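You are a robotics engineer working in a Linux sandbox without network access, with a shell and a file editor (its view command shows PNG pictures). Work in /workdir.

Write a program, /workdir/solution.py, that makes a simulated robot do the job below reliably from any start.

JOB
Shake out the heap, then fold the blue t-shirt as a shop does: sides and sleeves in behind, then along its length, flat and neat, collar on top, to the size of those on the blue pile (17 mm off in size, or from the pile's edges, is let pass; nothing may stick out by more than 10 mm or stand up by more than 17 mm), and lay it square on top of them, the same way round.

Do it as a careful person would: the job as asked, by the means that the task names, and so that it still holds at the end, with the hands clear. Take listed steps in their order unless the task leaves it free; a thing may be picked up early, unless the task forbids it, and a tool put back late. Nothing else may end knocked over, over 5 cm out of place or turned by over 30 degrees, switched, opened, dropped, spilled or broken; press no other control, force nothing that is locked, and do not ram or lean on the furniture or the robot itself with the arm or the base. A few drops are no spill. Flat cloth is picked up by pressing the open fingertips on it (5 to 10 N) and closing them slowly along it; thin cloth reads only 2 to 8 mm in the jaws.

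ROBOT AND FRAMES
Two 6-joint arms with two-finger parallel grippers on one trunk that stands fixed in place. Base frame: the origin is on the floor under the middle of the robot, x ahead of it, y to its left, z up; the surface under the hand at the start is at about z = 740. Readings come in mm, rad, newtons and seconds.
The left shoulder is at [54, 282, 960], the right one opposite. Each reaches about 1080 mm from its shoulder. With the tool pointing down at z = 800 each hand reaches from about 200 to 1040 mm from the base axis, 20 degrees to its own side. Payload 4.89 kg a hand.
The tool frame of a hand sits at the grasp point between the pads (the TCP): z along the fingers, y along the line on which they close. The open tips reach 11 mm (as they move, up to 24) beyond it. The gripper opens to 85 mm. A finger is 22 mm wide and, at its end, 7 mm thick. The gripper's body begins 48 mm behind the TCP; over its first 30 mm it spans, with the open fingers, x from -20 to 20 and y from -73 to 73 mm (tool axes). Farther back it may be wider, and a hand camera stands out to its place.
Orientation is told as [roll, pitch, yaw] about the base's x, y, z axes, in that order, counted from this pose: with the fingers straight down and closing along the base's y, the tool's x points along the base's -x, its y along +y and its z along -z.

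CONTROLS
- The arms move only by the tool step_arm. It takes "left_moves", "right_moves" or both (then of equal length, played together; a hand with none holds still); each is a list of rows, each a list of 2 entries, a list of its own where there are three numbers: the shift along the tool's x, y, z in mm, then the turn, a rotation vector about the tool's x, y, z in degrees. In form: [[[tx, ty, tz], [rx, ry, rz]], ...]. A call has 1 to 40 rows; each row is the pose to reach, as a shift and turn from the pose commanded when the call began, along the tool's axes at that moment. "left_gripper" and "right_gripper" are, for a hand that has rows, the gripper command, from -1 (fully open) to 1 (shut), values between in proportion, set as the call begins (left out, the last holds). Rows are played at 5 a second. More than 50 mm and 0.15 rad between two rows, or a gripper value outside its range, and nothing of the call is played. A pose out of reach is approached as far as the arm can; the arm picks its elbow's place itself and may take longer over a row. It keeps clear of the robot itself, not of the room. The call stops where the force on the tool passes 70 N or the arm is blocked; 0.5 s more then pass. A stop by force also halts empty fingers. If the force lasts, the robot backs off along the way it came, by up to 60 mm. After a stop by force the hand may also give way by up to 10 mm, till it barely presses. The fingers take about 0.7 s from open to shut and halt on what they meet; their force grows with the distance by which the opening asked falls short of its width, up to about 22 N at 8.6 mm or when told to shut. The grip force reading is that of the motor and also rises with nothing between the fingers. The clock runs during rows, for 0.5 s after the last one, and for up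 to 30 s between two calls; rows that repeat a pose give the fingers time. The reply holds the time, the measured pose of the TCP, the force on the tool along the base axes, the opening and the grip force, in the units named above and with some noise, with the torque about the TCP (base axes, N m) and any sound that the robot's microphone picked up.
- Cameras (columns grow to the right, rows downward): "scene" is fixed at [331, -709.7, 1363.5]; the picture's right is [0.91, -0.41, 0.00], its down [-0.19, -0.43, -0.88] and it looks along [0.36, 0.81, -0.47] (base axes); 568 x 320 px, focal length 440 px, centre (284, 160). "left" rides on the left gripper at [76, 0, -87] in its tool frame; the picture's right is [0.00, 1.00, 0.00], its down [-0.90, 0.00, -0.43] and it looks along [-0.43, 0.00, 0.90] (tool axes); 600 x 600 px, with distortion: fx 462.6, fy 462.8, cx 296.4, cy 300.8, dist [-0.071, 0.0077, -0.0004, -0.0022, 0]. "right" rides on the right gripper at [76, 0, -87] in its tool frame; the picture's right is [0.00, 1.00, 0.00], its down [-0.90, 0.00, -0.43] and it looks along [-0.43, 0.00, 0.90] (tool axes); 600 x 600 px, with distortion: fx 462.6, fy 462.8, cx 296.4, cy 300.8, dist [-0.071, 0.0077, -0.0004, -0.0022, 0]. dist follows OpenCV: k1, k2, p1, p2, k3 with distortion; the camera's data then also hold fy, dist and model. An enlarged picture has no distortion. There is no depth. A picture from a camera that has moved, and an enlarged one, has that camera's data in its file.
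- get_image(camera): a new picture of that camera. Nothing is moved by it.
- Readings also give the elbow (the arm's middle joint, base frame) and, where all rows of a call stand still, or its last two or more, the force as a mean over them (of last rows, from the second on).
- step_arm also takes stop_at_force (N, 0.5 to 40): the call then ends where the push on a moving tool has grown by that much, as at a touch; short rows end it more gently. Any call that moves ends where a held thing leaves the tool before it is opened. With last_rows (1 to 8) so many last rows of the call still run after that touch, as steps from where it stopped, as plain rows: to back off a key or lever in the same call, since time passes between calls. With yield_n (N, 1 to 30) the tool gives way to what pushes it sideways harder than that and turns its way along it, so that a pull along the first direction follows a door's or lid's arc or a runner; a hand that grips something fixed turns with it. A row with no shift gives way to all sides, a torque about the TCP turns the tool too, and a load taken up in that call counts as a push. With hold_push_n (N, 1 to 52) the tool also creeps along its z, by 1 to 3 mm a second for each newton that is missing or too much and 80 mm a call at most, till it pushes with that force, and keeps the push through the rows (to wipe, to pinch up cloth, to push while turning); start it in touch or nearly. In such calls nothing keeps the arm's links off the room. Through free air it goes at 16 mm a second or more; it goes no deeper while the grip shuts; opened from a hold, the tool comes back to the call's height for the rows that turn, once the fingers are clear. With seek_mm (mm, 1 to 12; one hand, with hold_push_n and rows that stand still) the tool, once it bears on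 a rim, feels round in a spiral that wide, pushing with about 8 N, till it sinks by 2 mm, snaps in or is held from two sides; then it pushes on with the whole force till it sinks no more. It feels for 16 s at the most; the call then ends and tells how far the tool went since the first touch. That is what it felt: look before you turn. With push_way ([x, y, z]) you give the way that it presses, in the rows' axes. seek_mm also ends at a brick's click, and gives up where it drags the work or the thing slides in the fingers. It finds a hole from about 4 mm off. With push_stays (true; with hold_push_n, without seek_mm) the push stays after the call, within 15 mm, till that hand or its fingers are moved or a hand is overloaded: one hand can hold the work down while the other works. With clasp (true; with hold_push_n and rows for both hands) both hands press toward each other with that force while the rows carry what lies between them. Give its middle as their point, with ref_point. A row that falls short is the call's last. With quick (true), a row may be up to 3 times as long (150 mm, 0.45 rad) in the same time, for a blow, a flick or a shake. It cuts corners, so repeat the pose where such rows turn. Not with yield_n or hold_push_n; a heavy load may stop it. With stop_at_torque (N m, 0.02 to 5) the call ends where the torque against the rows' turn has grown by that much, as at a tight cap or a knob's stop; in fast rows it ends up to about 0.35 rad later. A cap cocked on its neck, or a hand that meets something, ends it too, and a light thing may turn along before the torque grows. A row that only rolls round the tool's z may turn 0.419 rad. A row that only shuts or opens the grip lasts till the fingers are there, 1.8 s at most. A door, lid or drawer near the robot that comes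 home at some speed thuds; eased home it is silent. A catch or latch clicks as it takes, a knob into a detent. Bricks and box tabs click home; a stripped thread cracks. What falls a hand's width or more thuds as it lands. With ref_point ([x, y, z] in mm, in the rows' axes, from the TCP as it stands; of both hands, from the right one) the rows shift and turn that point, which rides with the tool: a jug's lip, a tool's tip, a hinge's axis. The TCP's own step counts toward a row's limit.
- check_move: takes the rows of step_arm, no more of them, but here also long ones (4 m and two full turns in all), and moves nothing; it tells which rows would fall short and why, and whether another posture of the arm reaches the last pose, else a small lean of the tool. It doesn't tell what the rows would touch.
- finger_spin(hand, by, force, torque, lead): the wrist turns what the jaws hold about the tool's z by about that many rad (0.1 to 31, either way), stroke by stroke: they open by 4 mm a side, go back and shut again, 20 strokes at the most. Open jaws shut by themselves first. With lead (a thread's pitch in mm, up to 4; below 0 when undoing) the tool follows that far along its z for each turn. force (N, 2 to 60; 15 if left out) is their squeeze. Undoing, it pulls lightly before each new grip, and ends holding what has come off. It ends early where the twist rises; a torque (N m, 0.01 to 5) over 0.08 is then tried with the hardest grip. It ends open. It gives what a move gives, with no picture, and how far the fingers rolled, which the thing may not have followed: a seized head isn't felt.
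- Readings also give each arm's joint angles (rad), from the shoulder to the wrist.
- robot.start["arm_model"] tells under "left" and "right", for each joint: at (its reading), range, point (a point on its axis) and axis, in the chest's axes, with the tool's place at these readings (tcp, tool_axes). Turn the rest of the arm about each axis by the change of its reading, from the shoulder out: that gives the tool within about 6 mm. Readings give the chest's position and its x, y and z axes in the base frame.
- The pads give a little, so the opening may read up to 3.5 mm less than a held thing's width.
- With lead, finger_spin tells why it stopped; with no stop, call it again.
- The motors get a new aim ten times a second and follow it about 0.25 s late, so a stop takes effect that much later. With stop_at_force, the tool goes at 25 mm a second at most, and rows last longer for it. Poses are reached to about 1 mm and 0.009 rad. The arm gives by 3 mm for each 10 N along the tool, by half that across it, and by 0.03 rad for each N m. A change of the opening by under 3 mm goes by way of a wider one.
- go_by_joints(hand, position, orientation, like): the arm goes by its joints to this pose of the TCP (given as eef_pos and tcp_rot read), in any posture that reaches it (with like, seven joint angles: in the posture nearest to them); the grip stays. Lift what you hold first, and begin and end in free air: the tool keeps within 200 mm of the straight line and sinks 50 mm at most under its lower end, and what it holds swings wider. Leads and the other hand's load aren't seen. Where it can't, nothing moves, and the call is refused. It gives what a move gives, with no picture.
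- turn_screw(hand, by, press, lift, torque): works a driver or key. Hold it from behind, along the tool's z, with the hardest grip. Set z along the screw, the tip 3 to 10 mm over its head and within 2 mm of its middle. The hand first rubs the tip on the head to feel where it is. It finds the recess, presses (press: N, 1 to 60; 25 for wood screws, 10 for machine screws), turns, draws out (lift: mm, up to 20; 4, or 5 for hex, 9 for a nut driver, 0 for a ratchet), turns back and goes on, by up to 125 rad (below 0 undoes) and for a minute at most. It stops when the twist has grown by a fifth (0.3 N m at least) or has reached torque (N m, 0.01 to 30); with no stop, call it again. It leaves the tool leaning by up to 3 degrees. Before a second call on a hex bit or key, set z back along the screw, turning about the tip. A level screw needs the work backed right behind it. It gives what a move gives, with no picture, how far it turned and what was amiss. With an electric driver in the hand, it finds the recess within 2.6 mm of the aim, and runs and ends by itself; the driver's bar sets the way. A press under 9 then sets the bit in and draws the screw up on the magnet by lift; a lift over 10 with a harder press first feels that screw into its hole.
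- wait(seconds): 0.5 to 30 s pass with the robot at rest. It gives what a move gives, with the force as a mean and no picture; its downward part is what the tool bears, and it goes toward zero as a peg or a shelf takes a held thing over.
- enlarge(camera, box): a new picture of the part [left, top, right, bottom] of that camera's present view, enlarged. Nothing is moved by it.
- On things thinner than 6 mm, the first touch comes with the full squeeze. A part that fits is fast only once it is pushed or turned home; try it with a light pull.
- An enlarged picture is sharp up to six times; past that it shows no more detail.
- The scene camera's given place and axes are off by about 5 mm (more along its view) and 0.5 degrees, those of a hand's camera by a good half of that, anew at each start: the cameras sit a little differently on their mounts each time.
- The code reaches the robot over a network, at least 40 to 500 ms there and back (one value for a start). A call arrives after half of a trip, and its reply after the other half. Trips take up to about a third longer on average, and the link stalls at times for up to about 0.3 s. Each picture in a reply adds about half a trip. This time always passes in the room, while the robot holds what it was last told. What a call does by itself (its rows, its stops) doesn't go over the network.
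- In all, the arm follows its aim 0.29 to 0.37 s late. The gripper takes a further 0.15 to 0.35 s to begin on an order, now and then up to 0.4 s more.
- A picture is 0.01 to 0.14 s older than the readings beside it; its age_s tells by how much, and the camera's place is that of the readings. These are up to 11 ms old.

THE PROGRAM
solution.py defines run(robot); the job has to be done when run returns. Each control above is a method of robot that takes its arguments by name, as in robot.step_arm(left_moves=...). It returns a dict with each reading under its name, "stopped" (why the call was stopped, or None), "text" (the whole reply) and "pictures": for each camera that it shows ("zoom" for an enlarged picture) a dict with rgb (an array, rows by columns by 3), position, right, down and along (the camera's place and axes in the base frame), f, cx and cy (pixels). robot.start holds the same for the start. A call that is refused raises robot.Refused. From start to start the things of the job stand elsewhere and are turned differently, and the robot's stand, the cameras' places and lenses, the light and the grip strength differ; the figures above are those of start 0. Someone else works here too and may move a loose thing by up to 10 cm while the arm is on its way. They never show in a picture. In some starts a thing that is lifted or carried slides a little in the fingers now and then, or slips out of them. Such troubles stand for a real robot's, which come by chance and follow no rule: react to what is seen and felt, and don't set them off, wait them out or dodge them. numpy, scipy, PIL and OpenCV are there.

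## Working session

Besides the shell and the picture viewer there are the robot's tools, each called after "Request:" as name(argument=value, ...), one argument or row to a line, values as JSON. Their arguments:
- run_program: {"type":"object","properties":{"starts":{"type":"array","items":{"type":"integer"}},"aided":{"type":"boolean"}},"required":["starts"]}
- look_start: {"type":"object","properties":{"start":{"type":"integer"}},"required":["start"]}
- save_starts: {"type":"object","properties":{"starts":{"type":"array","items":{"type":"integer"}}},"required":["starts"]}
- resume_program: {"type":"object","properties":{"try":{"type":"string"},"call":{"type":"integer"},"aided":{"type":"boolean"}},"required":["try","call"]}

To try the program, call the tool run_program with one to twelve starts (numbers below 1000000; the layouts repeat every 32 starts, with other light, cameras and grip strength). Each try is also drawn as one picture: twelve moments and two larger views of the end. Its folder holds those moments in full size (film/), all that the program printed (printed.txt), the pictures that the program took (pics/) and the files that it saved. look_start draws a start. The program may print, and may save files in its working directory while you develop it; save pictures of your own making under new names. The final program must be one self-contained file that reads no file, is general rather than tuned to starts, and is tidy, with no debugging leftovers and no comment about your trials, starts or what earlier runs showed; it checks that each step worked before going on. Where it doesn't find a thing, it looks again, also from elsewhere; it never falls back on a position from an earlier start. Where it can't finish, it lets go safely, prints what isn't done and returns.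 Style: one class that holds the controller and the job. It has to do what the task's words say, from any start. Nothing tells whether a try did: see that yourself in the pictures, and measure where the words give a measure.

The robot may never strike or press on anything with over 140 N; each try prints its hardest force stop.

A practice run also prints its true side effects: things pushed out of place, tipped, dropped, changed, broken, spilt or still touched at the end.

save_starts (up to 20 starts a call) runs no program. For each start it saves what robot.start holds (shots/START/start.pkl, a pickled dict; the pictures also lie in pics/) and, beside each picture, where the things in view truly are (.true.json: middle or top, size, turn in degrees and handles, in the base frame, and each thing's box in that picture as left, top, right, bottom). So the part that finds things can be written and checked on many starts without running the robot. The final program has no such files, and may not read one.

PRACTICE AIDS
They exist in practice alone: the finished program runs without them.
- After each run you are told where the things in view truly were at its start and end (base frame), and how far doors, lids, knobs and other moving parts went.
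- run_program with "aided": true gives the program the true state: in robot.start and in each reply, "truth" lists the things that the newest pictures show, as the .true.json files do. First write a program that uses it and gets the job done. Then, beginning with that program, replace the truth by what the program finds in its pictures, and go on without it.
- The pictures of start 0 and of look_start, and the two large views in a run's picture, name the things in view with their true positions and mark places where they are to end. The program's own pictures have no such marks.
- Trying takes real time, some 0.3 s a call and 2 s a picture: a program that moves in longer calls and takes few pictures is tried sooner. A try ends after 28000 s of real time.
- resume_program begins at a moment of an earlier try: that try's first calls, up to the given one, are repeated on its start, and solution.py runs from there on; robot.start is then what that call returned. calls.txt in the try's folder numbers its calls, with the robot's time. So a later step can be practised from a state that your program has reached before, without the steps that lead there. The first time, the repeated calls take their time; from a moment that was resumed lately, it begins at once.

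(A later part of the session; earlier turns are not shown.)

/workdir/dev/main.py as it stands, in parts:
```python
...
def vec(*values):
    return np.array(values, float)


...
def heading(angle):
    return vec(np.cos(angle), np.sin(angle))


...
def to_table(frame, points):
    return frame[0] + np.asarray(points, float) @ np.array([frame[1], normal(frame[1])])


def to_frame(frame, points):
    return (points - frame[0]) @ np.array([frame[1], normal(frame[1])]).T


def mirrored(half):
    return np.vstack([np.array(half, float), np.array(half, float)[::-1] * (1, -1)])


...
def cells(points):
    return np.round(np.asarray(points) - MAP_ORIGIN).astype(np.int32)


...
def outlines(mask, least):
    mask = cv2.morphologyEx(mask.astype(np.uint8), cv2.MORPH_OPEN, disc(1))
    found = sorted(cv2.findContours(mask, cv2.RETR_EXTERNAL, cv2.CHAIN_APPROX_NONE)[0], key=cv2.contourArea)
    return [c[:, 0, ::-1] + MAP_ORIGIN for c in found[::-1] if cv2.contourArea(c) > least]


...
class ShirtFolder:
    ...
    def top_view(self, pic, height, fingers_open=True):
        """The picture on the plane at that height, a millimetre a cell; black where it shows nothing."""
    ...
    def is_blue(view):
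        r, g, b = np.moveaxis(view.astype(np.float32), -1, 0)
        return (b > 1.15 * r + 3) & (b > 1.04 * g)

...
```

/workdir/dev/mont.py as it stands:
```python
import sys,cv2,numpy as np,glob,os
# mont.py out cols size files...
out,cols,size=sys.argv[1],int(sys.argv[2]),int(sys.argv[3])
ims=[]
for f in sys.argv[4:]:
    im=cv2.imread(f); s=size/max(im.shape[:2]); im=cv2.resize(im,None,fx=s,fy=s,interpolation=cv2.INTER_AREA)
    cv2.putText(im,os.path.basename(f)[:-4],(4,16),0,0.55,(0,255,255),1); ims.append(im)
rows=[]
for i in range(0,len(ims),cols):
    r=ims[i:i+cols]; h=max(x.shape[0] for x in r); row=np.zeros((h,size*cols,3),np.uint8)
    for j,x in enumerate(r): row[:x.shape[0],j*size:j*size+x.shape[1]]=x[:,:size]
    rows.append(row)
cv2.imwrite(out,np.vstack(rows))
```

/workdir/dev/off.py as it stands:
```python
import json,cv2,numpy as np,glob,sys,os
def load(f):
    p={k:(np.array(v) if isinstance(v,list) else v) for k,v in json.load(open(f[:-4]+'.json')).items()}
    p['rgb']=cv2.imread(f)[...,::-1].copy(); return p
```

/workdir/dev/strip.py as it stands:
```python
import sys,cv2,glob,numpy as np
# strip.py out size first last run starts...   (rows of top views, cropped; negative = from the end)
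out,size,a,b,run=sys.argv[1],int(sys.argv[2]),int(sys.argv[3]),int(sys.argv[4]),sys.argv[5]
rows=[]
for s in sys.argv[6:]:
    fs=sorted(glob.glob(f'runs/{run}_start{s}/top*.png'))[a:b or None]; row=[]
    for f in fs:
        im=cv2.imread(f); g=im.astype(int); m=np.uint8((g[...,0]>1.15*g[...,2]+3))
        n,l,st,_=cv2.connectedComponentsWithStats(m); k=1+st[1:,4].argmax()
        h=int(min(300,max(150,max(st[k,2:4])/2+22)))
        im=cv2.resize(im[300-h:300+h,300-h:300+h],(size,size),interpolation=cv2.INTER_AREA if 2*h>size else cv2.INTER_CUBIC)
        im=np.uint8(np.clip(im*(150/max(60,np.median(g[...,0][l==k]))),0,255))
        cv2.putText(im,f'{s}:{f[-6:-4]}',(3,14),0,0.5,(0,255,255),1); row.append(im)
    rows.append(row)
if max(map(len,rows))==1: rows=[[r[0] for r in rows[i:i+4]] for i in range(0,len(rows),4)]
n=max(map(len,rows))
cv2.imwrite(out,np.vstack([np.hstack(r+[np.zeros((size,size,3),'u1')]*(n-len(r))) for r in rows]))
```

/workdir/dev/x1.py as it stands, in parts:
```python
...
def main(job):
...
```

```bash
cd /workdir; cut -c1-250 runs/021_start0/log.txt | grep -v -E "changed|moves"; python3 dev/mont.py view/m.png 4 480 runs/021_start0/top*.png; ls runs/021_start0/pics | grep png | tail -9
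```

```text
    survey pile [411.64 -87.64] 7.94 shirt [ 499.39 -449.51] {'collar near': ([708.0, -396.0], -164), 'collar far': ([716.0, -436.0], 180), 'open': ([300.0, -420.0], -4)}
    view 1 c 5 origin [212.0, -768.0]
    truth top 28.0 open 0.95 c [483.0, -461.0, 744.0] own [[651, -246, 749], [739, -548, 754], [473, -671, 751], [322, -264, 742]] neck [298.0, -522.0, 742.0]
    fit 1.0 1.0
[178s r68 c10] pinched l:[430, 499, 400] L0.00 F[-0.5, 0.6, 0.4] w30.3 g0.0 r:[730, -554, 2] L0.00 F[0.5, 1.4, 4.4] w1.7 g21.9
[181s r100 c11] over l:[430, 498, 400] L0.00 F[-0.7, 0.9, 0.4] w30.3 g0.0 r:[692, -432, 11] L0.00 F[0.3, 0.0, -0.2] w1.7 g21.3
    view 2 c 15 origin [208.0, -771.0]
    truth top 27.0 open 0.87 c [487.0, -455.0, 745.0] own [[659, -249, 748], [700, -429, 761], [488, -670, 750], [322, -263, 741]] neck [299.0, -523.0, 742.0]
    cuff 275.85 213.3
[196s r211 c20] pinched l:[430, 499, 400] L0.00 F[-0.7, 0.7, -0.4] w29.7 g0.1 r:[492, -679, 3] L0.01 F[-0.8, 0.4, 5.9] w3.2 g21.7
[200s r262 c21] over l:[430, 498, 400] L0.00 F[-0.3, -0.1, -0.4] w29.7 g0.0 r:[399, -453, 14] L0.00 F[-0.6, 0.7, -0.3] w2.7 g21.6
    view 3 c 25 origin [208.0, -724.0]
    truth top 29.0 open 0.75 c [480.0, -435.0, 745.0] own [[659, -249, 748], [696, -422, 749], [402, -447, 749], [322, -263, 741]] neck [301.0, -525.0, 742.0]
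    profile [90. 94. 96. 96. 96. 95. 96. 96. 98. 96.] [-157. -156. -157. -157. -157. -158. -203. -229. -226. -149.]
    cuff 316.71 228.02
[220s r397 c32] pinched l:[657, -262, 2] L0.02 F[-0.3, -1.1, 8.7] w2.3 g22.2 r:[335, -266, 2] L0.01 F[0.8, -1.6, 6.5] w2.6 g21.5
[224s r460 c33] over l:[684, -366, 16] L0.48 F[-0.1, 0.2, 0.1] w2.3 g21.7 r:[406, -528, 19] L0.00 F[0.4, 0.7, 0.6] w2.6 g21.6
    view 4 c 37 origin [211.0, -750.0]
    truth top 36.0 open 0.52 c [492.0, -459.0, 748.0] own [[697, -384, 754], [698, -413, 750], [410, -440, 747], [402, -535, 754]] neck [304.0, -517.0, 742.0]
    profile [85. 90. 92. 92. 92. 91. 92. 92. 93. 89.] [-90. -90. -90. -89. -88. -88. -88. -89. -90. -87.]
[246s r581 c43] pinched l:[692, -330, 6] L0.34 F[-1.4, -0.2, 6.7] w2.0 g21.5 r:[725, -464, 4] L0.15 F[-1.1, 0.4, 8.4] w2.7 g21.9
    hem fold [-13.72 -16.93] 420.45 375.23
    pile [409.36 -83.45] 7.96
    view 5 c 50 origin [114.0, -774.0]
    truth top 38.0 open 0.27 c [419.0, -477.0, 754.0] own [[334, -491, 750], [345, -517, 760], [414, -435, 747], [400, -530, 752]] neck [307.0, -510.0, 742.0]
    packet 224.36 189.19
    profile [95. 92. 89. 90. 88. 74.] [-94. -92. -91. -91. -87. -60.]
[276s r786 c57] pinched l:[494, -392, 9] L0.15 F[0.6, -0.5, 7.6] w8.0 g21.5 r:[523, -518, 10] L0.15 F[-0.8, 0.0, 6.4] w6.7 g21.9
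[287s r899 c59] on pile l:[316, -28, 58] L0.15 F[1.0, -1.5, 2.7] w7.9 g21.7 r:[333, -162, 58] L0.15 F[0.8, 1.0, 1.4] w5.5 g21.6
    view 6 c 63 origin [109.0, -383.0]
    truth top 73.0 open 0.29 c [405.0, -85.0, 794.0] own [[477, -49, 786], [468, -129, 792], [427, -45, 799], [447, -127, 792]] neck [528.0, -65.0, 770.0]
    RESULT left [93, 93, 90, 92, 95, 96, 93] right [-93, -92, -92, -97, -102, -93, -88] near [-106, -108, -107, -105, -102] far [124, 129, 117, 128, 123]
    RESULT print [30.43  8.77] 2.15
    RESULT true top 32.0 corners [[-98, 90], [-96, -86], [118, -80], [110, 93]] own [[75, 28], [56, -50], [26, 38], [36, -46]] neck [124, 6] pile est [4, 2] 1.0
    finale from c 63
    truth top 73.0 open 0.29 c [405.0, -85.0, 794.0] own [[477, -49, 786], [468, -129, 792], [427, -45, 799], [447, -127, 792]] neck [528.0, -65.0, 770.0]
    blue t-shirt [405.0, -85.0, 794.0] None None
    folded blue t-shirt37 [406.0, -86.0, 771.0] [189.0, 229.0, 21.0] -83.0
    folded blue t-shirt36 [418.0, -76.0, 750.0] [189.0, 229.0, 21.0] -85.0
[319s r973 c76] pat l:[432, 501, 397] L0.00 F[0.1, -0.2, -0.4] w85.0 g0.0 r:[318, -126, 47] L0.00 F[-0.1, 0.8, 2.4] w60.4 g0.2
[324s r1000 c79] pat l:[432, 501, 397] L0.00 F[-0.9, 0.1, 0.2] w85.0 g0.1 r:[310, -67, 48] L0.00 F[-0.2, 0.3, 1.6] w60.4 g0.2
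[329s r1019 c82] pat l:[432, 501, 397] L0.00 F[0.2, -1.1, 0.1] w85.0 g0.0 r:[430, -81, 47] L0.00 F[-0.5, -0.7, 4.8] w60.7 g1.0
[334s r1036 c85] pat l:[432, 501, 397] L0.00 F[0.6, 0.8, -0.1] w85.0 g0.0 r:[478, -73, 45] L0.00 F[-0.4, 0.0, 4.3] w60.9 g1.0
    view 7 c 88 origin [109.0, -383.0]
    truth top 71.0 open 0.3 c [405.0, -85.0, 793.0] own [[478, -49, 785], [469, -129, 791], [427, -45, 799], [447, -128, 789]] neck [530.0, -65.0, 769.0]
    RESULT left [92, 93, 90, 92, 95, 95, 92] right [-91, -91, -92, -97, -102, -93, -89] near [-108, -110, -110, -108, -104] far [125, 130, 117, 128, 124]
    RESULT print [31.43  8.39] 1.76
    RESULT true top 30.0 corners [[-102, 90], [-102, -85], [118, -80], [111, 93]] own [[76, 28], [57, -50], [26, 38], [36, -47]] neck [126, 6] pile est [4, 2] 1.0
[337s r1050 c88] end l:[432, 501, 397] L0.00 F[-0.4, 0.1, -0.1] w85.0 g0.0 r:[456, -83, 292] L0.23 F[-0.5, 1.1, 0.8] w85.2 g0.1
152_left.png
153_right.png
164_right.png
166_right.png
168_right.png
170_right.png
173_scene.png
175_right.png
191_right.png
```

View /workdir/view/m.png

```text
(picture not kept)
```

```bash
cd /workdir; python3 dev/mont.py view/m.png 3 600 runs/021_start0/pics/{166,170,175}_right.png; grep -h -E "packet|RESULT true|hem fold|RESULT left" runs/018_start*/log.txt | cut -c1-230
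```

```text
    hem fold [ -8.51 -12.69] 425.56 396.73
    packet 214.17 189.87
    RESULT left [90, 91, 91, 92, 91, 90, 79] right [-91, -90, -95, -94, -94, -93, -88] near [-123, -124, -123, -122, -121] far [105, 101, 94, 104, 97]
    RESULT true top 37.0 corners [[-112, 88], [-108, -90], [88, -78], [79, 96]] own [[89, 39], [81, -54], [-13, 43], [14, -53]] neck [95, -2] pile est [-1, -1] 1.2
    hem fold [ 0.34 -8.78] 422.12 383.47
    packet 215.92 189.94
    RESULT left [94, 94, 95, 97, 100, 97, 90] right [-88, -90, -93, -95, -101, -103, -102] near [-118, -121, -121, -119, -115] far [119, 109, 109, 117, 101]
    RESULT true top 36.0 corners [[-110, 86], [-105, -81], [106, -97], [96, 89]] own [[50, 73], [50, -35], [36, 53], [28, -15]] neck [108, -17] pile est [1, 5] 1.1
    hem fold [-11.07 -10.92] 427.77 401.53
    packet 217.31 187.36
    RESULT left [90, 88, 89, 90, 89, 92, 81] right [-89, -91, -92, -95, -96, -92, -85] near [-133, -133, -131, -130, -128] far [98, 102, 94, 105, 96]
    RESULT true top 36.0 corners [[-118, -93], [102, -72], [80, 81], [-120, 75]] own [[71, 38], [41, -49], [-13, 44], [-13, -38]] neck [89, -19] pile est [-2, 2] 1.0
    hem fold [-6.66 -7.11] 412.47 366.82
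    packet 215.67 188.27
    RESULT left [91, 90, 95, 98, 99, 89, 81] right [-91, -93, -96, -100, -103, -103, -96] near [-131, -130, -129, -127, -123] far [103, 102, 108, 112, 94]
    RESULT true top 44.0 corners [[-118, -81], [83, -98], [88, 83], [-114, 84]] own [[51, 52], [35, -36], [23, 43], [29, -28]] neck [107, -24] pile est [0, 1] 0.9
    hem fold [-7.47 -2.27] 420.34 380.56
    packet 214.26 180.19
    RESULT left [84, 88, 90, 92, 93, 92, 85] right [-91, -89, -90, -94, -95, -92, -91] near [-119, -120, -119, -116, -115] far [105, 113, 99, 103, 105]
    RESULT true top 37.0 corners [[-109, 83], [-103, -86], [99, -86], [85, 94]] own [[79, 30], [58, -45], [16, 48], [19, -39]] neck [102, 7] pile est [4, 0] 1.6
    hem fold [-11.23 -11.94] 424.08 394.74
    packet 217.35 185.11
    RESULT left [88, 87, 91, 94, 98, 103, 77] right [-95, -96, -95, -96, -97, -95, -87] near [-126, -126, -126, -126, -127] far [98, 100, 92, 103, 95]
    RESULT true top 34.0 corners [[-125, 82], [-120, -91], [89, -85], [60, 108]] own [[72, 64], [44, -39], [-14, 46], [-10, -45]] neck [89, -5] pile est [0, 1] 1.7
    hem fold [ -9.48 -10.2 ] 420.83 386.49
    packet 219.05 188.19
    RESULT left [92, 93, 95, 99, 101, 101, 76] right [-92, -93, -92, -94, -98, -97, -95] near [-111, -114, -118, -119, -117] far [119, 111, 103, 108, 94]
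    RESULT true top 38.0 corners [[-102, -87], [108, -92], [82, 101], [-112, 88]] own [[71, 69], [66, -37], [29, 38], [26, -18]] neck [109, -8] pile est [3, 3] 0.9
    hem fold [ -8.17 -19.56] 424.04 396.96
    packet 211.6 183.27
    RESULT left [92, 92, 94, 95, 97, 97, 90] right [-91, -86, -86, -87, -88, -89, -84] near [-118, -119, -119, -118, -118] far [97, 104, 96, 104, 109]
    RESULT true top 39.0 corners [[-115, 84], [-103, -84], [89, -79], [95, 79]] own [[68, 28], [58, -20], [10, 62], [14, -41]] neck [97, 10] pile est [4, -1] 1.4
    hem fold [-8.37 -7.7 ] 425.02 393.07
    packet 223.7 198.0
    RESULT left [96, 96, 101, 107, 106, 101, 78] right [-97, -97, -98, -100, -104, -105, -105] near [-122, -123, -122, -120, -118] far [117, 110, 102, 110, 95]
    RESULT true top 32.0 corners [[-112, 96], [-109, -93], [101, -102], [66, 108]] own [[62, 108], [54, -1], [38, 36], [30, 0]] neck [108, -12] pile est [4, 3] 0.5
    hem fold [-2.44 -6.36] 419.54 378.49
    packet 210.24 186.54
    RESULT left [88, 87, 87, 89, 90, 85, 77] right [-93, -91, -93, -93, -91, -90, -86] near [-120, -122, -121, -119, -118] far [102, 100, 95, 105, 98]
    RESULT true top 40.0 corners [[-114, -83], [84, -87], [82, 82], [-111, 84]] own [[53, 42], [42, -34], [-9, 38], [-2, -56]] neck [97, -1] pile est [0, 1] 0.6
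    hem fold [-3.6  -9.75] 430.34 402.36
    packet 215.79 187.96
    RESULT left [96, 99, 103, 102, 104, 101, 80] right [-92, -89, -94, -96, -101, -100, -97] near [-119, -120, -120, -120, -119] far [110, 102, 101, 111, 95]
    RESULT true top 41.0 corners [[-110, 89], [-107, -84], [96, -94], [79, 92]] own [[42, 81], [72, -39], [30, 67], [20, 4]] neck [103, -14] pile est [3, 3] 0.7
```

View /workdir/view/m.png

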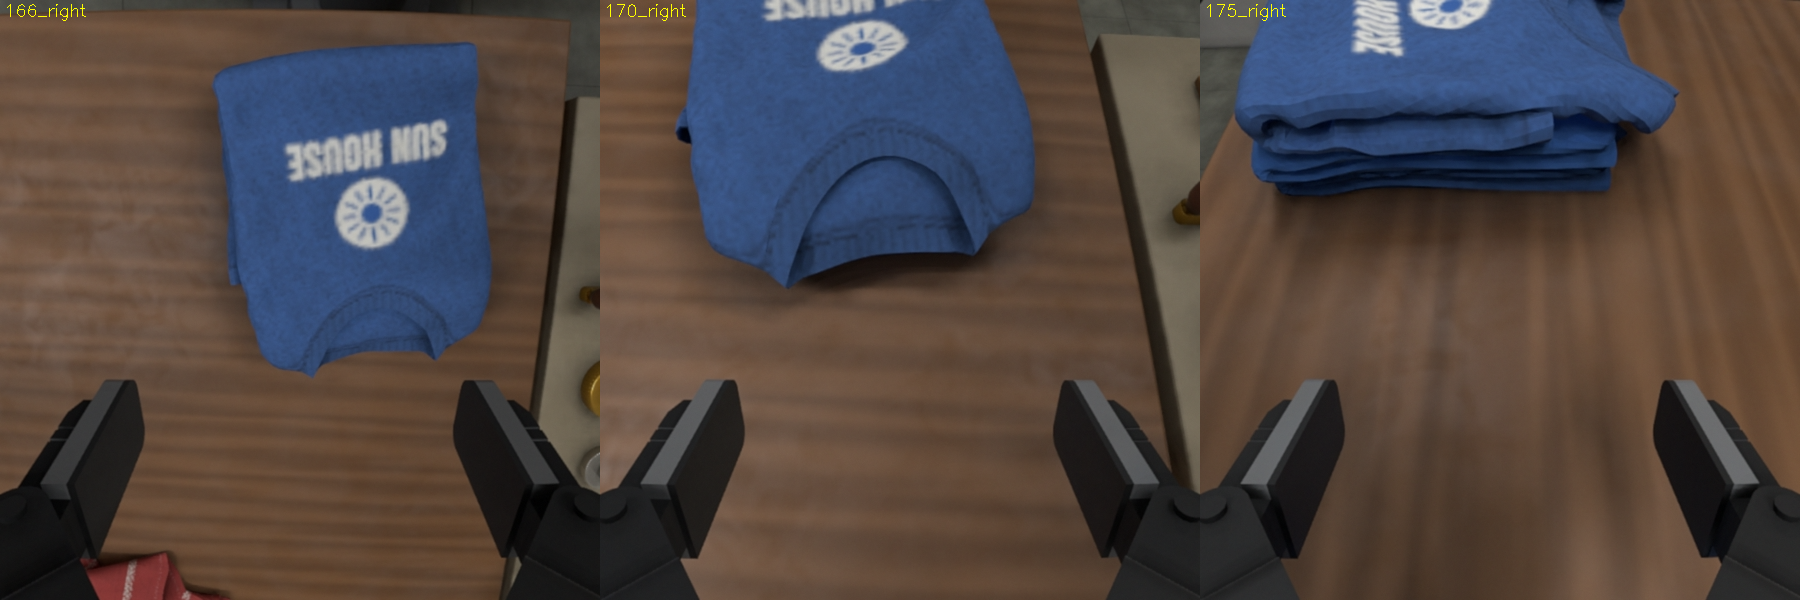

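```bash
cd /workdir; grep -c "left the tool" runs/01[3-8]*/log.txt | grep -v ":0"; echo; grep -h SHORT runs/01[68]*/log.txt | grep -v "changed by as much" | cut -c1-260; echo; grep -H "changed [lr]" runs/01[3-9]*/log.txt | awk '$4>0.2||$5>0.3'; echo; for d in runs/018*; do echo $d $(grep -E "step |fit " $d/log.txt | sed -E 's/.*\] (step [a-z ]+) l:.*/\1/' | tr -s ' ' | tr '\n' '|'); done; cat dev/caps.py; cat dev/mock.py | head -60; cat dev/t_plan.py
```

```text
runs/013_start14/log.txt:1
runs/013_start15/log.txt:2
runs/013_start2/log.txt:2
runs/013_start5/log.txt:3

    SHORT c 37 stopped in row 22 (left hand): the arm was blocked (arm near the other arm); the commanded pose is now the measured one 
    SHORT c 31 None ["right hand out of reach, approached as far as the arm can: row 2 (row 2: the arm would meet the robot's body; short by 4.0 mm and 0.0 rad)"]
    SHORT c 39 None ["right hand out of reach, approached as far as the arm can: row 3 (row 3: the arm would meet the robot's body; short by 9.0 mm and 0.0 rad)"]
    SHORT c 47 None ["right hand out of reach, approached as far as the arm can: row 3 (row 3: the arm would meet the robot's body; short by 9.0 mm and 0.0 rad)"]
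    SHORT c 74 None ["right hand out of reach, approached as far as the arm can: row 4 (row 4: the arm would meet the robot's body; short by 4.0 mm and 0.0 rad)"]
    SHORT c 82 None ["right hand out of reach, approached as far as the arm can: row 5 (row 5: the arm would meet the robot's body; short by 13.0 mm and 0.0 rad)"]
    SHORT c 90 None ["right hand out of reach, approached as far as the arm can: row 4 (row 4: the arm would meet the robot's body; short by 8.0 mm and 0.0 rad)"]
    SHORT c 112 None ['right hand out of reach, approached as far as the arm can: row 2 (row 2: joint 6 at its end (1 is at the shoulder); short by 6.0 mm and 0.0 rad)']


runs/018_start3 fit 0 0|step tips| fit 0.32 1.0|step hem| fit 0.9 1.0|step shoulders| fit 1.0 1.0|
runs/018_start32 fit 0 0|step tips| fit 0.44 1.0|step hem| fit 0.85 1.0|step shoulders| fit 1.0 1.0|step shoulders| fit 1.0 1.0|
runs/018_start34 fit 0 0|step tips| fit 0.37 1.0|step hem| fit 0.68 0.97|step hem| fit 0.9 1.0|step shoulders| fit 1.0 1.0|
runs/018_start38 fit 0 0|step tips| fit 0.35 1.0|step hem| fit 0.94 0.96|step shoulders| fit 0.82 1.0|step shoulders| fit 0.8 1.0|step shoulders| fit 1.0 1.0|
runs/018_start42 fit 0 0|step tips| fit 0.35 0.99|step hem| fit 0.98 0.97|step shoulders| fit 0.47 0.89|step hem| fit 0.97 0.94|step shoulders| fit 1.0 1.0|
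runs/018_start45 fit 0 0|step tips| fit 0.34 0.99|step hem| fit 1.0 0.99|step shoulders| fit 1.0 1.0|
runs/018_start46 fit 0 0|step tips| fit 0.34 0.94|step hem| fit 0.97 0.96|step shoulders| fit 0.55 1.0|step hem| fit 1.0 1.0|step shoulders| fit 0.85 1.0|
runs/018_start47 fit 0 0|step tips| fit 0.44 1.0|step hem| fit 0.95 0.93|step shoulders| fit 1.0 1.0|step shoulders| fit 0.98 0.99|
runs/018_start5 fit 0 0|step tips| fit 0.4 1.0|step hem| fit 0.7 0.87|step hem| fit 0.92 1.0|step shoulders| fit 0.85 1.0|step shoulders| fit 0.92 1.0|
runs/018_start7 fit 0 0|step tips| fit 0.34 1.0|step hem| fit 0.61 0.83|step tips| fit 0.34 0.99|step hem| fit 0.5 0.8|step hem| fit 0.73 0.83|step hem| self.log("step " + step) #DBG|
runs/018_start8 fit 0 0|step tips| fit 0.34 0.99|step hem| fit 0.95 0.97|step shoulders| fit 0.98 0.99|step shoulders| fit 0.97 0.97|
runs/018_start9 fit 0 0|step tips| fit 0.35 1.0|step hem| fit 0.8 0.89|step shoulders| fit 1.0 1.0|step shoulders| fit 0.98 0.99|
import pickle,sys,re,numpy as np
sys.path.insert(0,'dev')
exec(open('dev/main.py').read())
S=[]
for s in (0,32,64):
    out,model=pickle.load(open(f'runs/015_start{s}/out.pkl','rb')); S+=out
def skel(hand,q):
    base=vec(60,420*SIDE[hand],960); F=axes(q); z=F[:,2]
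    w2=q[:3]-(242+TIP)*z
    d=w2[:2]-base[:2]; az=bearing(d)+SIDE[hand]*np.arcsin(min(1,134/np.linalg.norm(d)))
    out=vec(*heading(az),0); inn=-SIDE[hand]*vec(*normal(heading(az)),0)
    w1o=w2-100*unit(np.cross(z,vec(*normal(heading(az)),0)))
    r,h=(w1o-base)@out,(w1o-base)[2]; D=np.hypot(r,h)
    a=np.arctan2(h,r)+np.arccos(np.clip((425**2+D*D-392**2)/(2*425*D),-1,1))
    el=base+425*(np.cos(a)*out+np.sin(a)*vec(0,0,1))
    return {'ped':(base-vec(0,0,300),base+vec(0,0,10)),'sh':(base,base+150*inn),'up':(base+138*inn,el+138*inn),'el':(el,el+150*inn),'fo':(el+7*inn,w1o-127*inn),'w1':(w1o-127*inn,w1o),'w2':(w1o,w2),'tool':(w2,q[:3]-80*z),'cam':(tcp(q)+F@vec(60,0,-90),tcp(q)+F@vec(80,0,-90))},el+7*inn
def dist(a,b):
    t=np.linspace(0,1,40)[:,None]
    A=a[0]+t*(a[1]-a[0]);B=b[0]+t*(b[1]-b[0])
    return np.linalg.norm(A[:,None]-B[None],axis=2).min()
R=dict(ped=70,sh=62,up=56,el=58,fo=48,w1=42,w2=42,tool=45,cam=30)
if __name__=="__main__":
  for s in S:
    K={h:skel(h,s['aim'][h]) for h in HANDS}
    why=set(re.findall(r"(left|right) hand[^\n]*?(other arm|robot's body|joint \d|itself)",s['text']))
    pairs=sorted((dist(K['left'][0][a],K['right'][0][b])-R[a]-R[b],a,b) for a in R for b in R)
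    own=sorted((dist(K['right'][0][a],K['right'][0][b])-R[a]-R[b],a,b) for a in ('ped','sh','up') for b in ('w1','w2','tool','cam'))
    print(s['ok'],why,[np.round(s['aim'][h][:3]-[0,0,740]).astype(int).tolist() for h in HANDS],'%d %s-%s'%pairs[0],'| own %d %s-%s'%own[0], 'e%d'%np.linalg.norm(K['right'][1]-s['e']['right']))
"""Kinematic stand-in: checks row limits and shows stored top views."""
import sys,os,pickle,json,cv2,numpy as np
from scipy.spatial.transform import Rotation as R
sys.path.insert(0,'/workdir/dev'); from off import load
DOWN=np.diag([-1.,1,-1])
class Refused(Exception): pass
class Mock:
    Refused=Refused
    def __init__(s,world):
        s.start=pickle.load(open('/workdir/shots/9/start.pkl','rb')); s.st=dict(s.start); s.world=world; s.t=0; s.rel=0
        s.P={h:np.array(s.start[h+'_eef_pos'],float) for h in('left','right')}; s.F={h:DOWN.copy() for h in s.P}; s.yaw={h:0. for h in s.P}
    def step_arm(s,**k):
        st=dict(s.st); st['stopped']=None; st['text']=''; rel=False
        for h in s.P:
            if h+'_moves' not in k: continue
            rows=k[h+'_moves']; assert 1<=len(rows)<=40
            p0,F0=s.P[h].copy(),s.F[h].copy(); lim=3 if k.get('quick') else 1
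            if 'stop_at_force' in k: rows=rows[:max(1,len(rows)-1)]
            for t,r in rows:
                p=p0+F0@np.array(t); F=F0@R.from_rotvec(r,degrees=True).as_matrix()
                d=R.from_matrix(F@s.F[h].T).as_rotvec()
                assert np.linalg.norm(p-s.P[h])<=50*lim and np.linalg.norm(d)<=.15*lim,(h,np.linalg.norm(p-s.P[h]),d)
                s.yaw[h]+=d[2]; s.P[h],s.F[h]=p,F
            st[h+'_eef_pos']=s.P[h].tolist(); st[h+'_tcp_rot']=R.from_matrix(s.F[h]@DOWN.T).as_euler('xyz').tolist()
            st[h+'_joint angles']=[0]*6+[s.yaw[h]*(1 if h=='left' else -1)]
            st[h+'_ft_force']=[0,0,6 if 'hold_push_n' in k else 0]
            if h+'_gripper' in k:
                w=max(3,(1-k[h+'_gripper'])*42.5)
                if st[h+'_grip_width']<5<w: rel=True
                st[h+'_grip_width']=w; st[h+'_finger_force']=20
        s.rel+=rel; s.t+=.2*len(rows)+.8; st['time_s']=s.t
        if 'stop_at_force' in k: st['stopped']='touch'
        s.st=st; return st
    def get_image(s,camera):
        F,P=s.F[camera],s.P[camera]
        pic=dict(position=P+F@[76,0,-87],right=F@[0,1,0],down=F@[-.902,0,-.431],along=F@[-.431,0,.902],f=462.6,cx=296.4,cy=300.8)
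        v,u=np.indices((600,600)); d=((u-pic['cx'])/pic['f'])[...,None]*pic['right']+((v-pic['cy'])/pic['f'])[...,None]*pic['down']+pic['along']
        def hit(z):
            g=pic['position']+d*((z-pic['position'][2])/d[...,2])[...,None]; return (g[...,1]+1100).astype('f4'),(g[...,0]-100).astype('f4')
        low,high=s.world(s.rel)
        a=cv2.remap(low,*hit(744),cv2.INTER_LINEAR); b=cv2.remap(high,*hit(778),cv2.INTER_LINEAR)
        pic['rgb']=np.where(cv2.erode(b,np.ones((3,3)))>0,b,a)
        return dict(s.st,pictures={camera:pic})
import sys,pickle,time; sys.path.insert(0,'dev')
from off import *
exec(open('dev/main.py').read())
class R: start=pickle.load(open('shots/0/start.pkl','rb'))
ims=[]
for s in (0,2,37,39,41,13,14,10):
    J=ShirtFolder(R); fs=sorted(glob.glob(f'runs/016_start{s}/pics/*t.png'))[2:4]
    pics=dict(zip(HANDS,[load(f) for f in fs]))
    J.move=lambda *a,**k:True; J.picture=lambda h:pics[h]; V=[]; J.show_survey=lambda v,f:V.extend(v)
    J.find_pile(); t=time.time()
    sp=[J.folding_spot(),J.passing_spot(),J.open_spot()]
    im=np.where(V[1]>0,V[1],V[0])[...,::-1].copy(); im[J.room<=0]//=2
    for f,sh,col in zip(sp,[mirrored(BODY+SLEEVE+YOKE)]*2+[mirrored([(50,160),(280,160),(355,245)])],[(0,255,255),(0,255,0),(255,0,255)]):
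        cv2.polylines(im,[cells(to_table(f,sh))[:,::-1].copy()],1,col,2)
    ims.append(im[60:760:2,200:1750:2])
    print(s,[(f[0].tolist(),round(np.degrees(bearing(f[1])))) for f in sp],round(time.time()-t,1),'start of hem lay',to_table(sp[1],(454,-145)).round())
    for f,L in ((sp[0],((6,145,0),(380,150,0),(6,68,.15),(400,68,.15),(215,68,.15))),(sp[1],((380,150,0),))):
        o=[]
        for u,v,inw in L:
            g=J.grasp_poses(sorted(to_table(f,[(u,v),(u,-v)]),key=lambda p:-p[1]),[f[1]]*2,0.3,inw)
            o.append(None if g is None else [(round(q[3],1),round(np.linalg.norm(q[4:]),2)) for q in g.values()])
        print('    ',str(o).replace('np.float64',''))
cv2.imwrite('view/s.png',np.vstack([np.hstack(ims[i:i+2]) for i in (0,2,4,6)]))
```

```bash
cd /workdir; python3 dev/strip.py view/m.png 270 1 -6 018 5 38 42 46 47 7; grep -h "survey pile" runs/018_start*/log.txt | cut -c1-220; ls -d runs/018_start*
```

```text
    survey pile [411.63 -60.47] -1.06 shirt [700.17   7.33] {'collar near': ([700.0, -340.0], -160), 'collar far': ([708.0, -412.0], 180), 'open': ([284.0, -412.0], 0)}
    survey pile [408.33 -79.8 ] 8.1 shirt [716.88  -9.5 ] {'collar near': ([708.0, -396.0], -168), 'collar far': ([724.0, -412.0], 180), 'open': ([284.0, -412.0], 0)}
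    survey pile [ 460.18 -106.74] -8.93 shirt [760.93 -18.81] {'collar near': ([748.0, -380.0], -164), 'collar far': ([780.0, -380.0], -168), 'open': ([324.0, -452.0], 0)}
    survey pile [360.77  31.11] 2.13 shirt [706.03  88.17] {'collar near': ([652.0, -252.0], -164), 'collar far': ([676.0, -244.0], -168), 'open': ([228.0, -316.0], 0)}
    survey pile [373.68  80.05] 4.42 shirt [673.26  98.15] {'collar near': ([660.0, -252.0], -172), 'collar far': ([676.0, -244.0], -176), 'open': ([236.0, -284.0], 0)}
    survey pile [379.74 -30.4 ] 0.26 shirt [681.3   -7.21] {'collar near': ([660.0, -348.0], -168), 'collar far': ([676.0, -380.0], 180), 'open': ([252.0, -364.0], -4)}
    survey pile [471.35  85.38] -13.15 shirt [755.37 106.67] {'collar near': ([748.0, -244.0], -164), 'collar far': ([756.0, -292.0], 180), 'open': ([332.0, -308.0], 0)}
    survey pile [436.45 -41.58] 1.7 shirt [735.9  106.32] {'collar near': ([700.0, -252.0], -156), 'collar far': ([708.0, -372.0], 180), 'open': ([308.0, -372.0], 4)}
    survey pile [427.55 202.13] 18.44 shirt [712.02 295.96] {'collar near': ([692.0, -36.0], -156), 'collar far': ([708.0, -180.0], 176), 'open': ([292.0, -132.0], 0)}
    survey pile [375.17  -8.71] 11.32 shirt [680.79  35.06] {'collar near': ([652.0, -300.0], -164), 'collar far': ([660.0, -356.0], 180), 'open': ([236.0, -356.0], 0)}
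    survey pile [468.72 -51.64] -6.23 shirt [739.41  26.26] {'collar near': ([748.0, -340.0], -164), 'collar far': ([780.0, -340.0], -168), 'open': ([332.0, -412.0], 0)}
    survey pile [422.   331.74] 10.73 shirt [719.52 401.23] {'collar near': ([684.0, -100.0], 168), 'collar far': ([700.0, -52.0], 176), 'open': ([284.0, -20.0], 0)}
runs/018_start3
runs/018_start32
runs/018_start34
runs/018_start38
runs/018_start42
runs/018_start45
runs/018_start46
runs/018_start47
runs/018_start5
runs/018_start7
runs/018_start8
runs/018_start9
```

View /workdir/view/m.png

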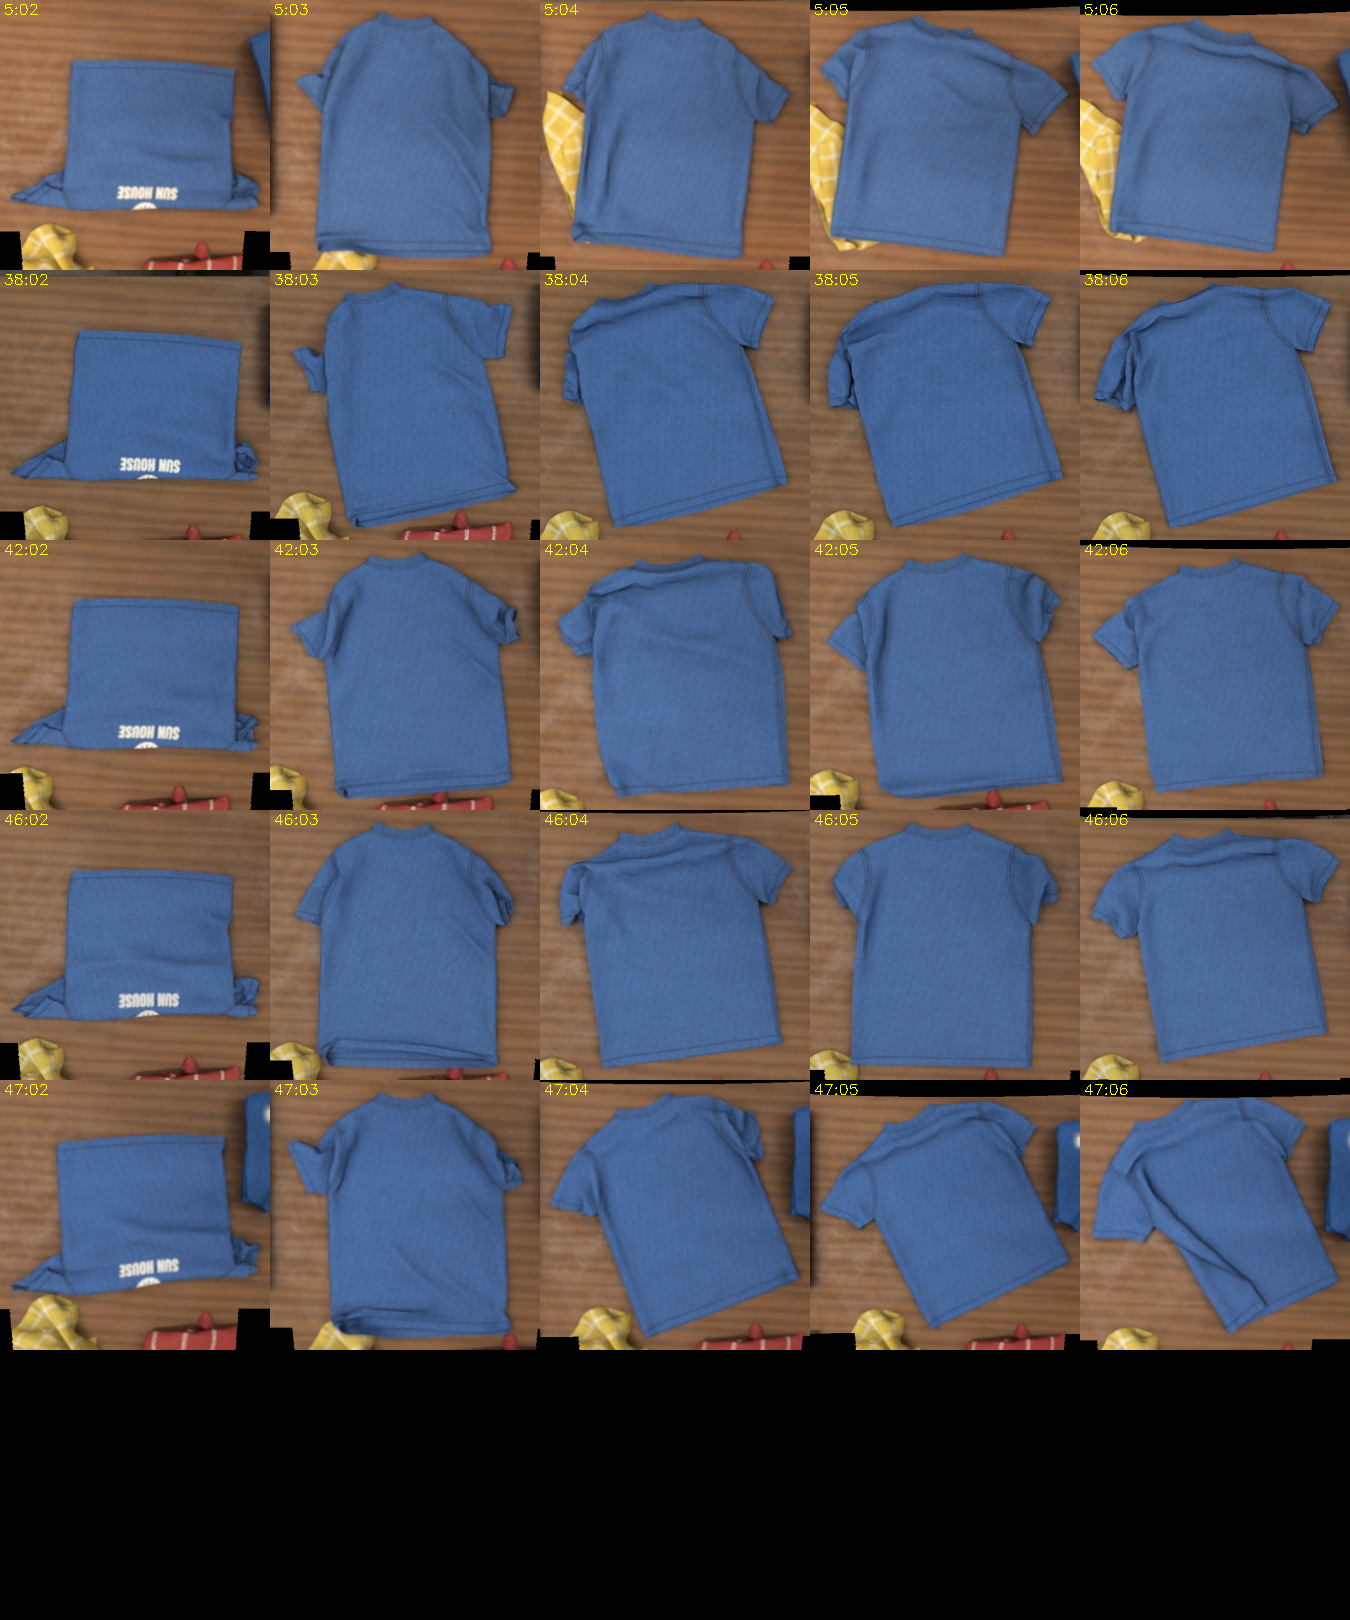

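```bash
cd /workdir; ls runs/021_start0/pics | grep png | sed -n '10,40p' | tr '\n' ' '; cat > dev/t_pile.py <<'E'
import sys,pickle; sys.path.insert(0,'dev')
from off import *
exec(open('dev/main.py').read())
class R: start=pickle.load(open('shots/0/start.pkl','rb'))
J=ShirtFolder(R)
true=(vec(406,-86),heading(np.radians(7)))
ims=[]
for f in sorted(glob.glob('runs/021_start0/pics/*_right.png')):
    p=load(f)
    if np.linalg.norm(p['position'][:2]-true[0])>25 or p['position'][2]>1200: continue
    for h in (32,59):
        v=J.top_view(p,h); o=min(outlines(J.is_blue(v),20000),key=lambda o:np.linalg.norm(o.mean(0)-true[0]))
        u,w=to_frame(true,o).T; r=lambda a:np.round(a).astype(int).tolist()
        print(f[-13:],h,"left", r([w[np.abs(u - a) < 12].max() for a in range(-96, 97, 32)]), "right", r([w[np.abs(u - a) < 12].min() for a in range(-96, 97, 32)]),"near", r([u[np.abs(w - a) < 12].min() for a in range(-80, 81, 20)]), "far", r([u[np.abs(w - a) < 10].max() for a in range(-80, 81, 20)]))
        im=v[...,::-1].copy(); cv2.polylines(im,[cells(to_table(true,mirrored([(-114.5,94.5),(114.5,94.5)])))[:,::-1].copy()],1,(0,255,255),1)
        c=cells(true[0]); ims.append(cv2.resize(im[c[0]-160:c[0]+160,c[1]-160:c[1]+160],None,fx=1.5,fy=1.5))
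cv2.imwrite('view/m.png',np.hstack([ims[0],ims[3]]))
E
python3 dev/t_pile.py; cat shots/0/pics/000_left.true.json | python3 -c "
import json,sys
d=json.load(sys.stdin)
for t in (d if isinstance(d,list) else d.get('things',d)):
    if 'blue' in str(t): print(t)"
```

```text
123_right.png 134_right.png 137_left.png 138_right.png 147_right.png 149_right.png 152_left.png 153_right.png 164_right.png 166_right.png 168_right.png 170_right.png 173_scene.png 175_right.png 191_right.png 147_right.png 32 left [85, 89, 90, 91, 91, 92, 90] right [-85, -87, -88, -89, -90, -89, -89] near [-104, -106, -107, -107, -108, -108, -107, -106, -103] far [97, 109, 111, 104, 101, 104, 113, 112, 101]
147_right.png 59 left [75, 83, 83, 84, 84, 85, 81] right [-78, -81, -82, -83, -84, -83, -82] near [-95, -98, -99, -99, -100, -100, -99, -98, -94] far [88, 99, 104, 98, 94, 98, 105, 102, 92]
164_right.png 32 left [99, 100, 98, 100, 103, 105, 104] right [-98, -97, -97, -99, -104, -105, -94] near [-107, -109, -110, -110, -110, -109, -108, -107, -105] far [132, 140, 142, 131, 126, 129, 132, 139, 128]
164_right.png 59 left [92, 93, 90, 93, 97, 98, 95] right [-91, -90, -90, -92, -97, -93, -86] near [-99, -101, -102, -102, -102, -101, -100, -99, -97] far [121, 127, 133, 122, 118, 120, 125, 130, 117]
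191_right.png 32 left [99, 100, 97, 100, 103, 105, 103] right [-96, -96, -96, -99, -105, -105, -94] near [-110, -111, -112, -113, -113, -113, -110, -109, -107] far [132, 141, 143, 132, 128, 129, 132, 139, 129]
191_right.png 59 left [91, 93, 90, 93, 96, 97, 94] right [-89, -89, -90, -92, -98, -97, -86] near [-102, -103, -104, -105, -105, -104, -102, -101, -100] far [121, 129, 134, 123, 119, 120, 125, 130, 118]
{'name': 'blue t-shirt', 'centre': [725.0, -27.0, 768.0], 'corners': [[639.0, 56.0, 753.0], [704.0, -137.0, 751.0], [839.0, -82.0, 747.0], [735.0, 72.0, 778.0]], 'top_z': 813.0, 'own_corners': [[663.0, -6.0, 742.0], [687.0, -94.0, 742.0], [716.0, -123.0, 741.0], [686.0, 58.0, 741.0]], 'lies_open': 0.2, 'neck': [824.0, -53.0, 742.0], 'box': [-22, 233, 90, 437]}
```

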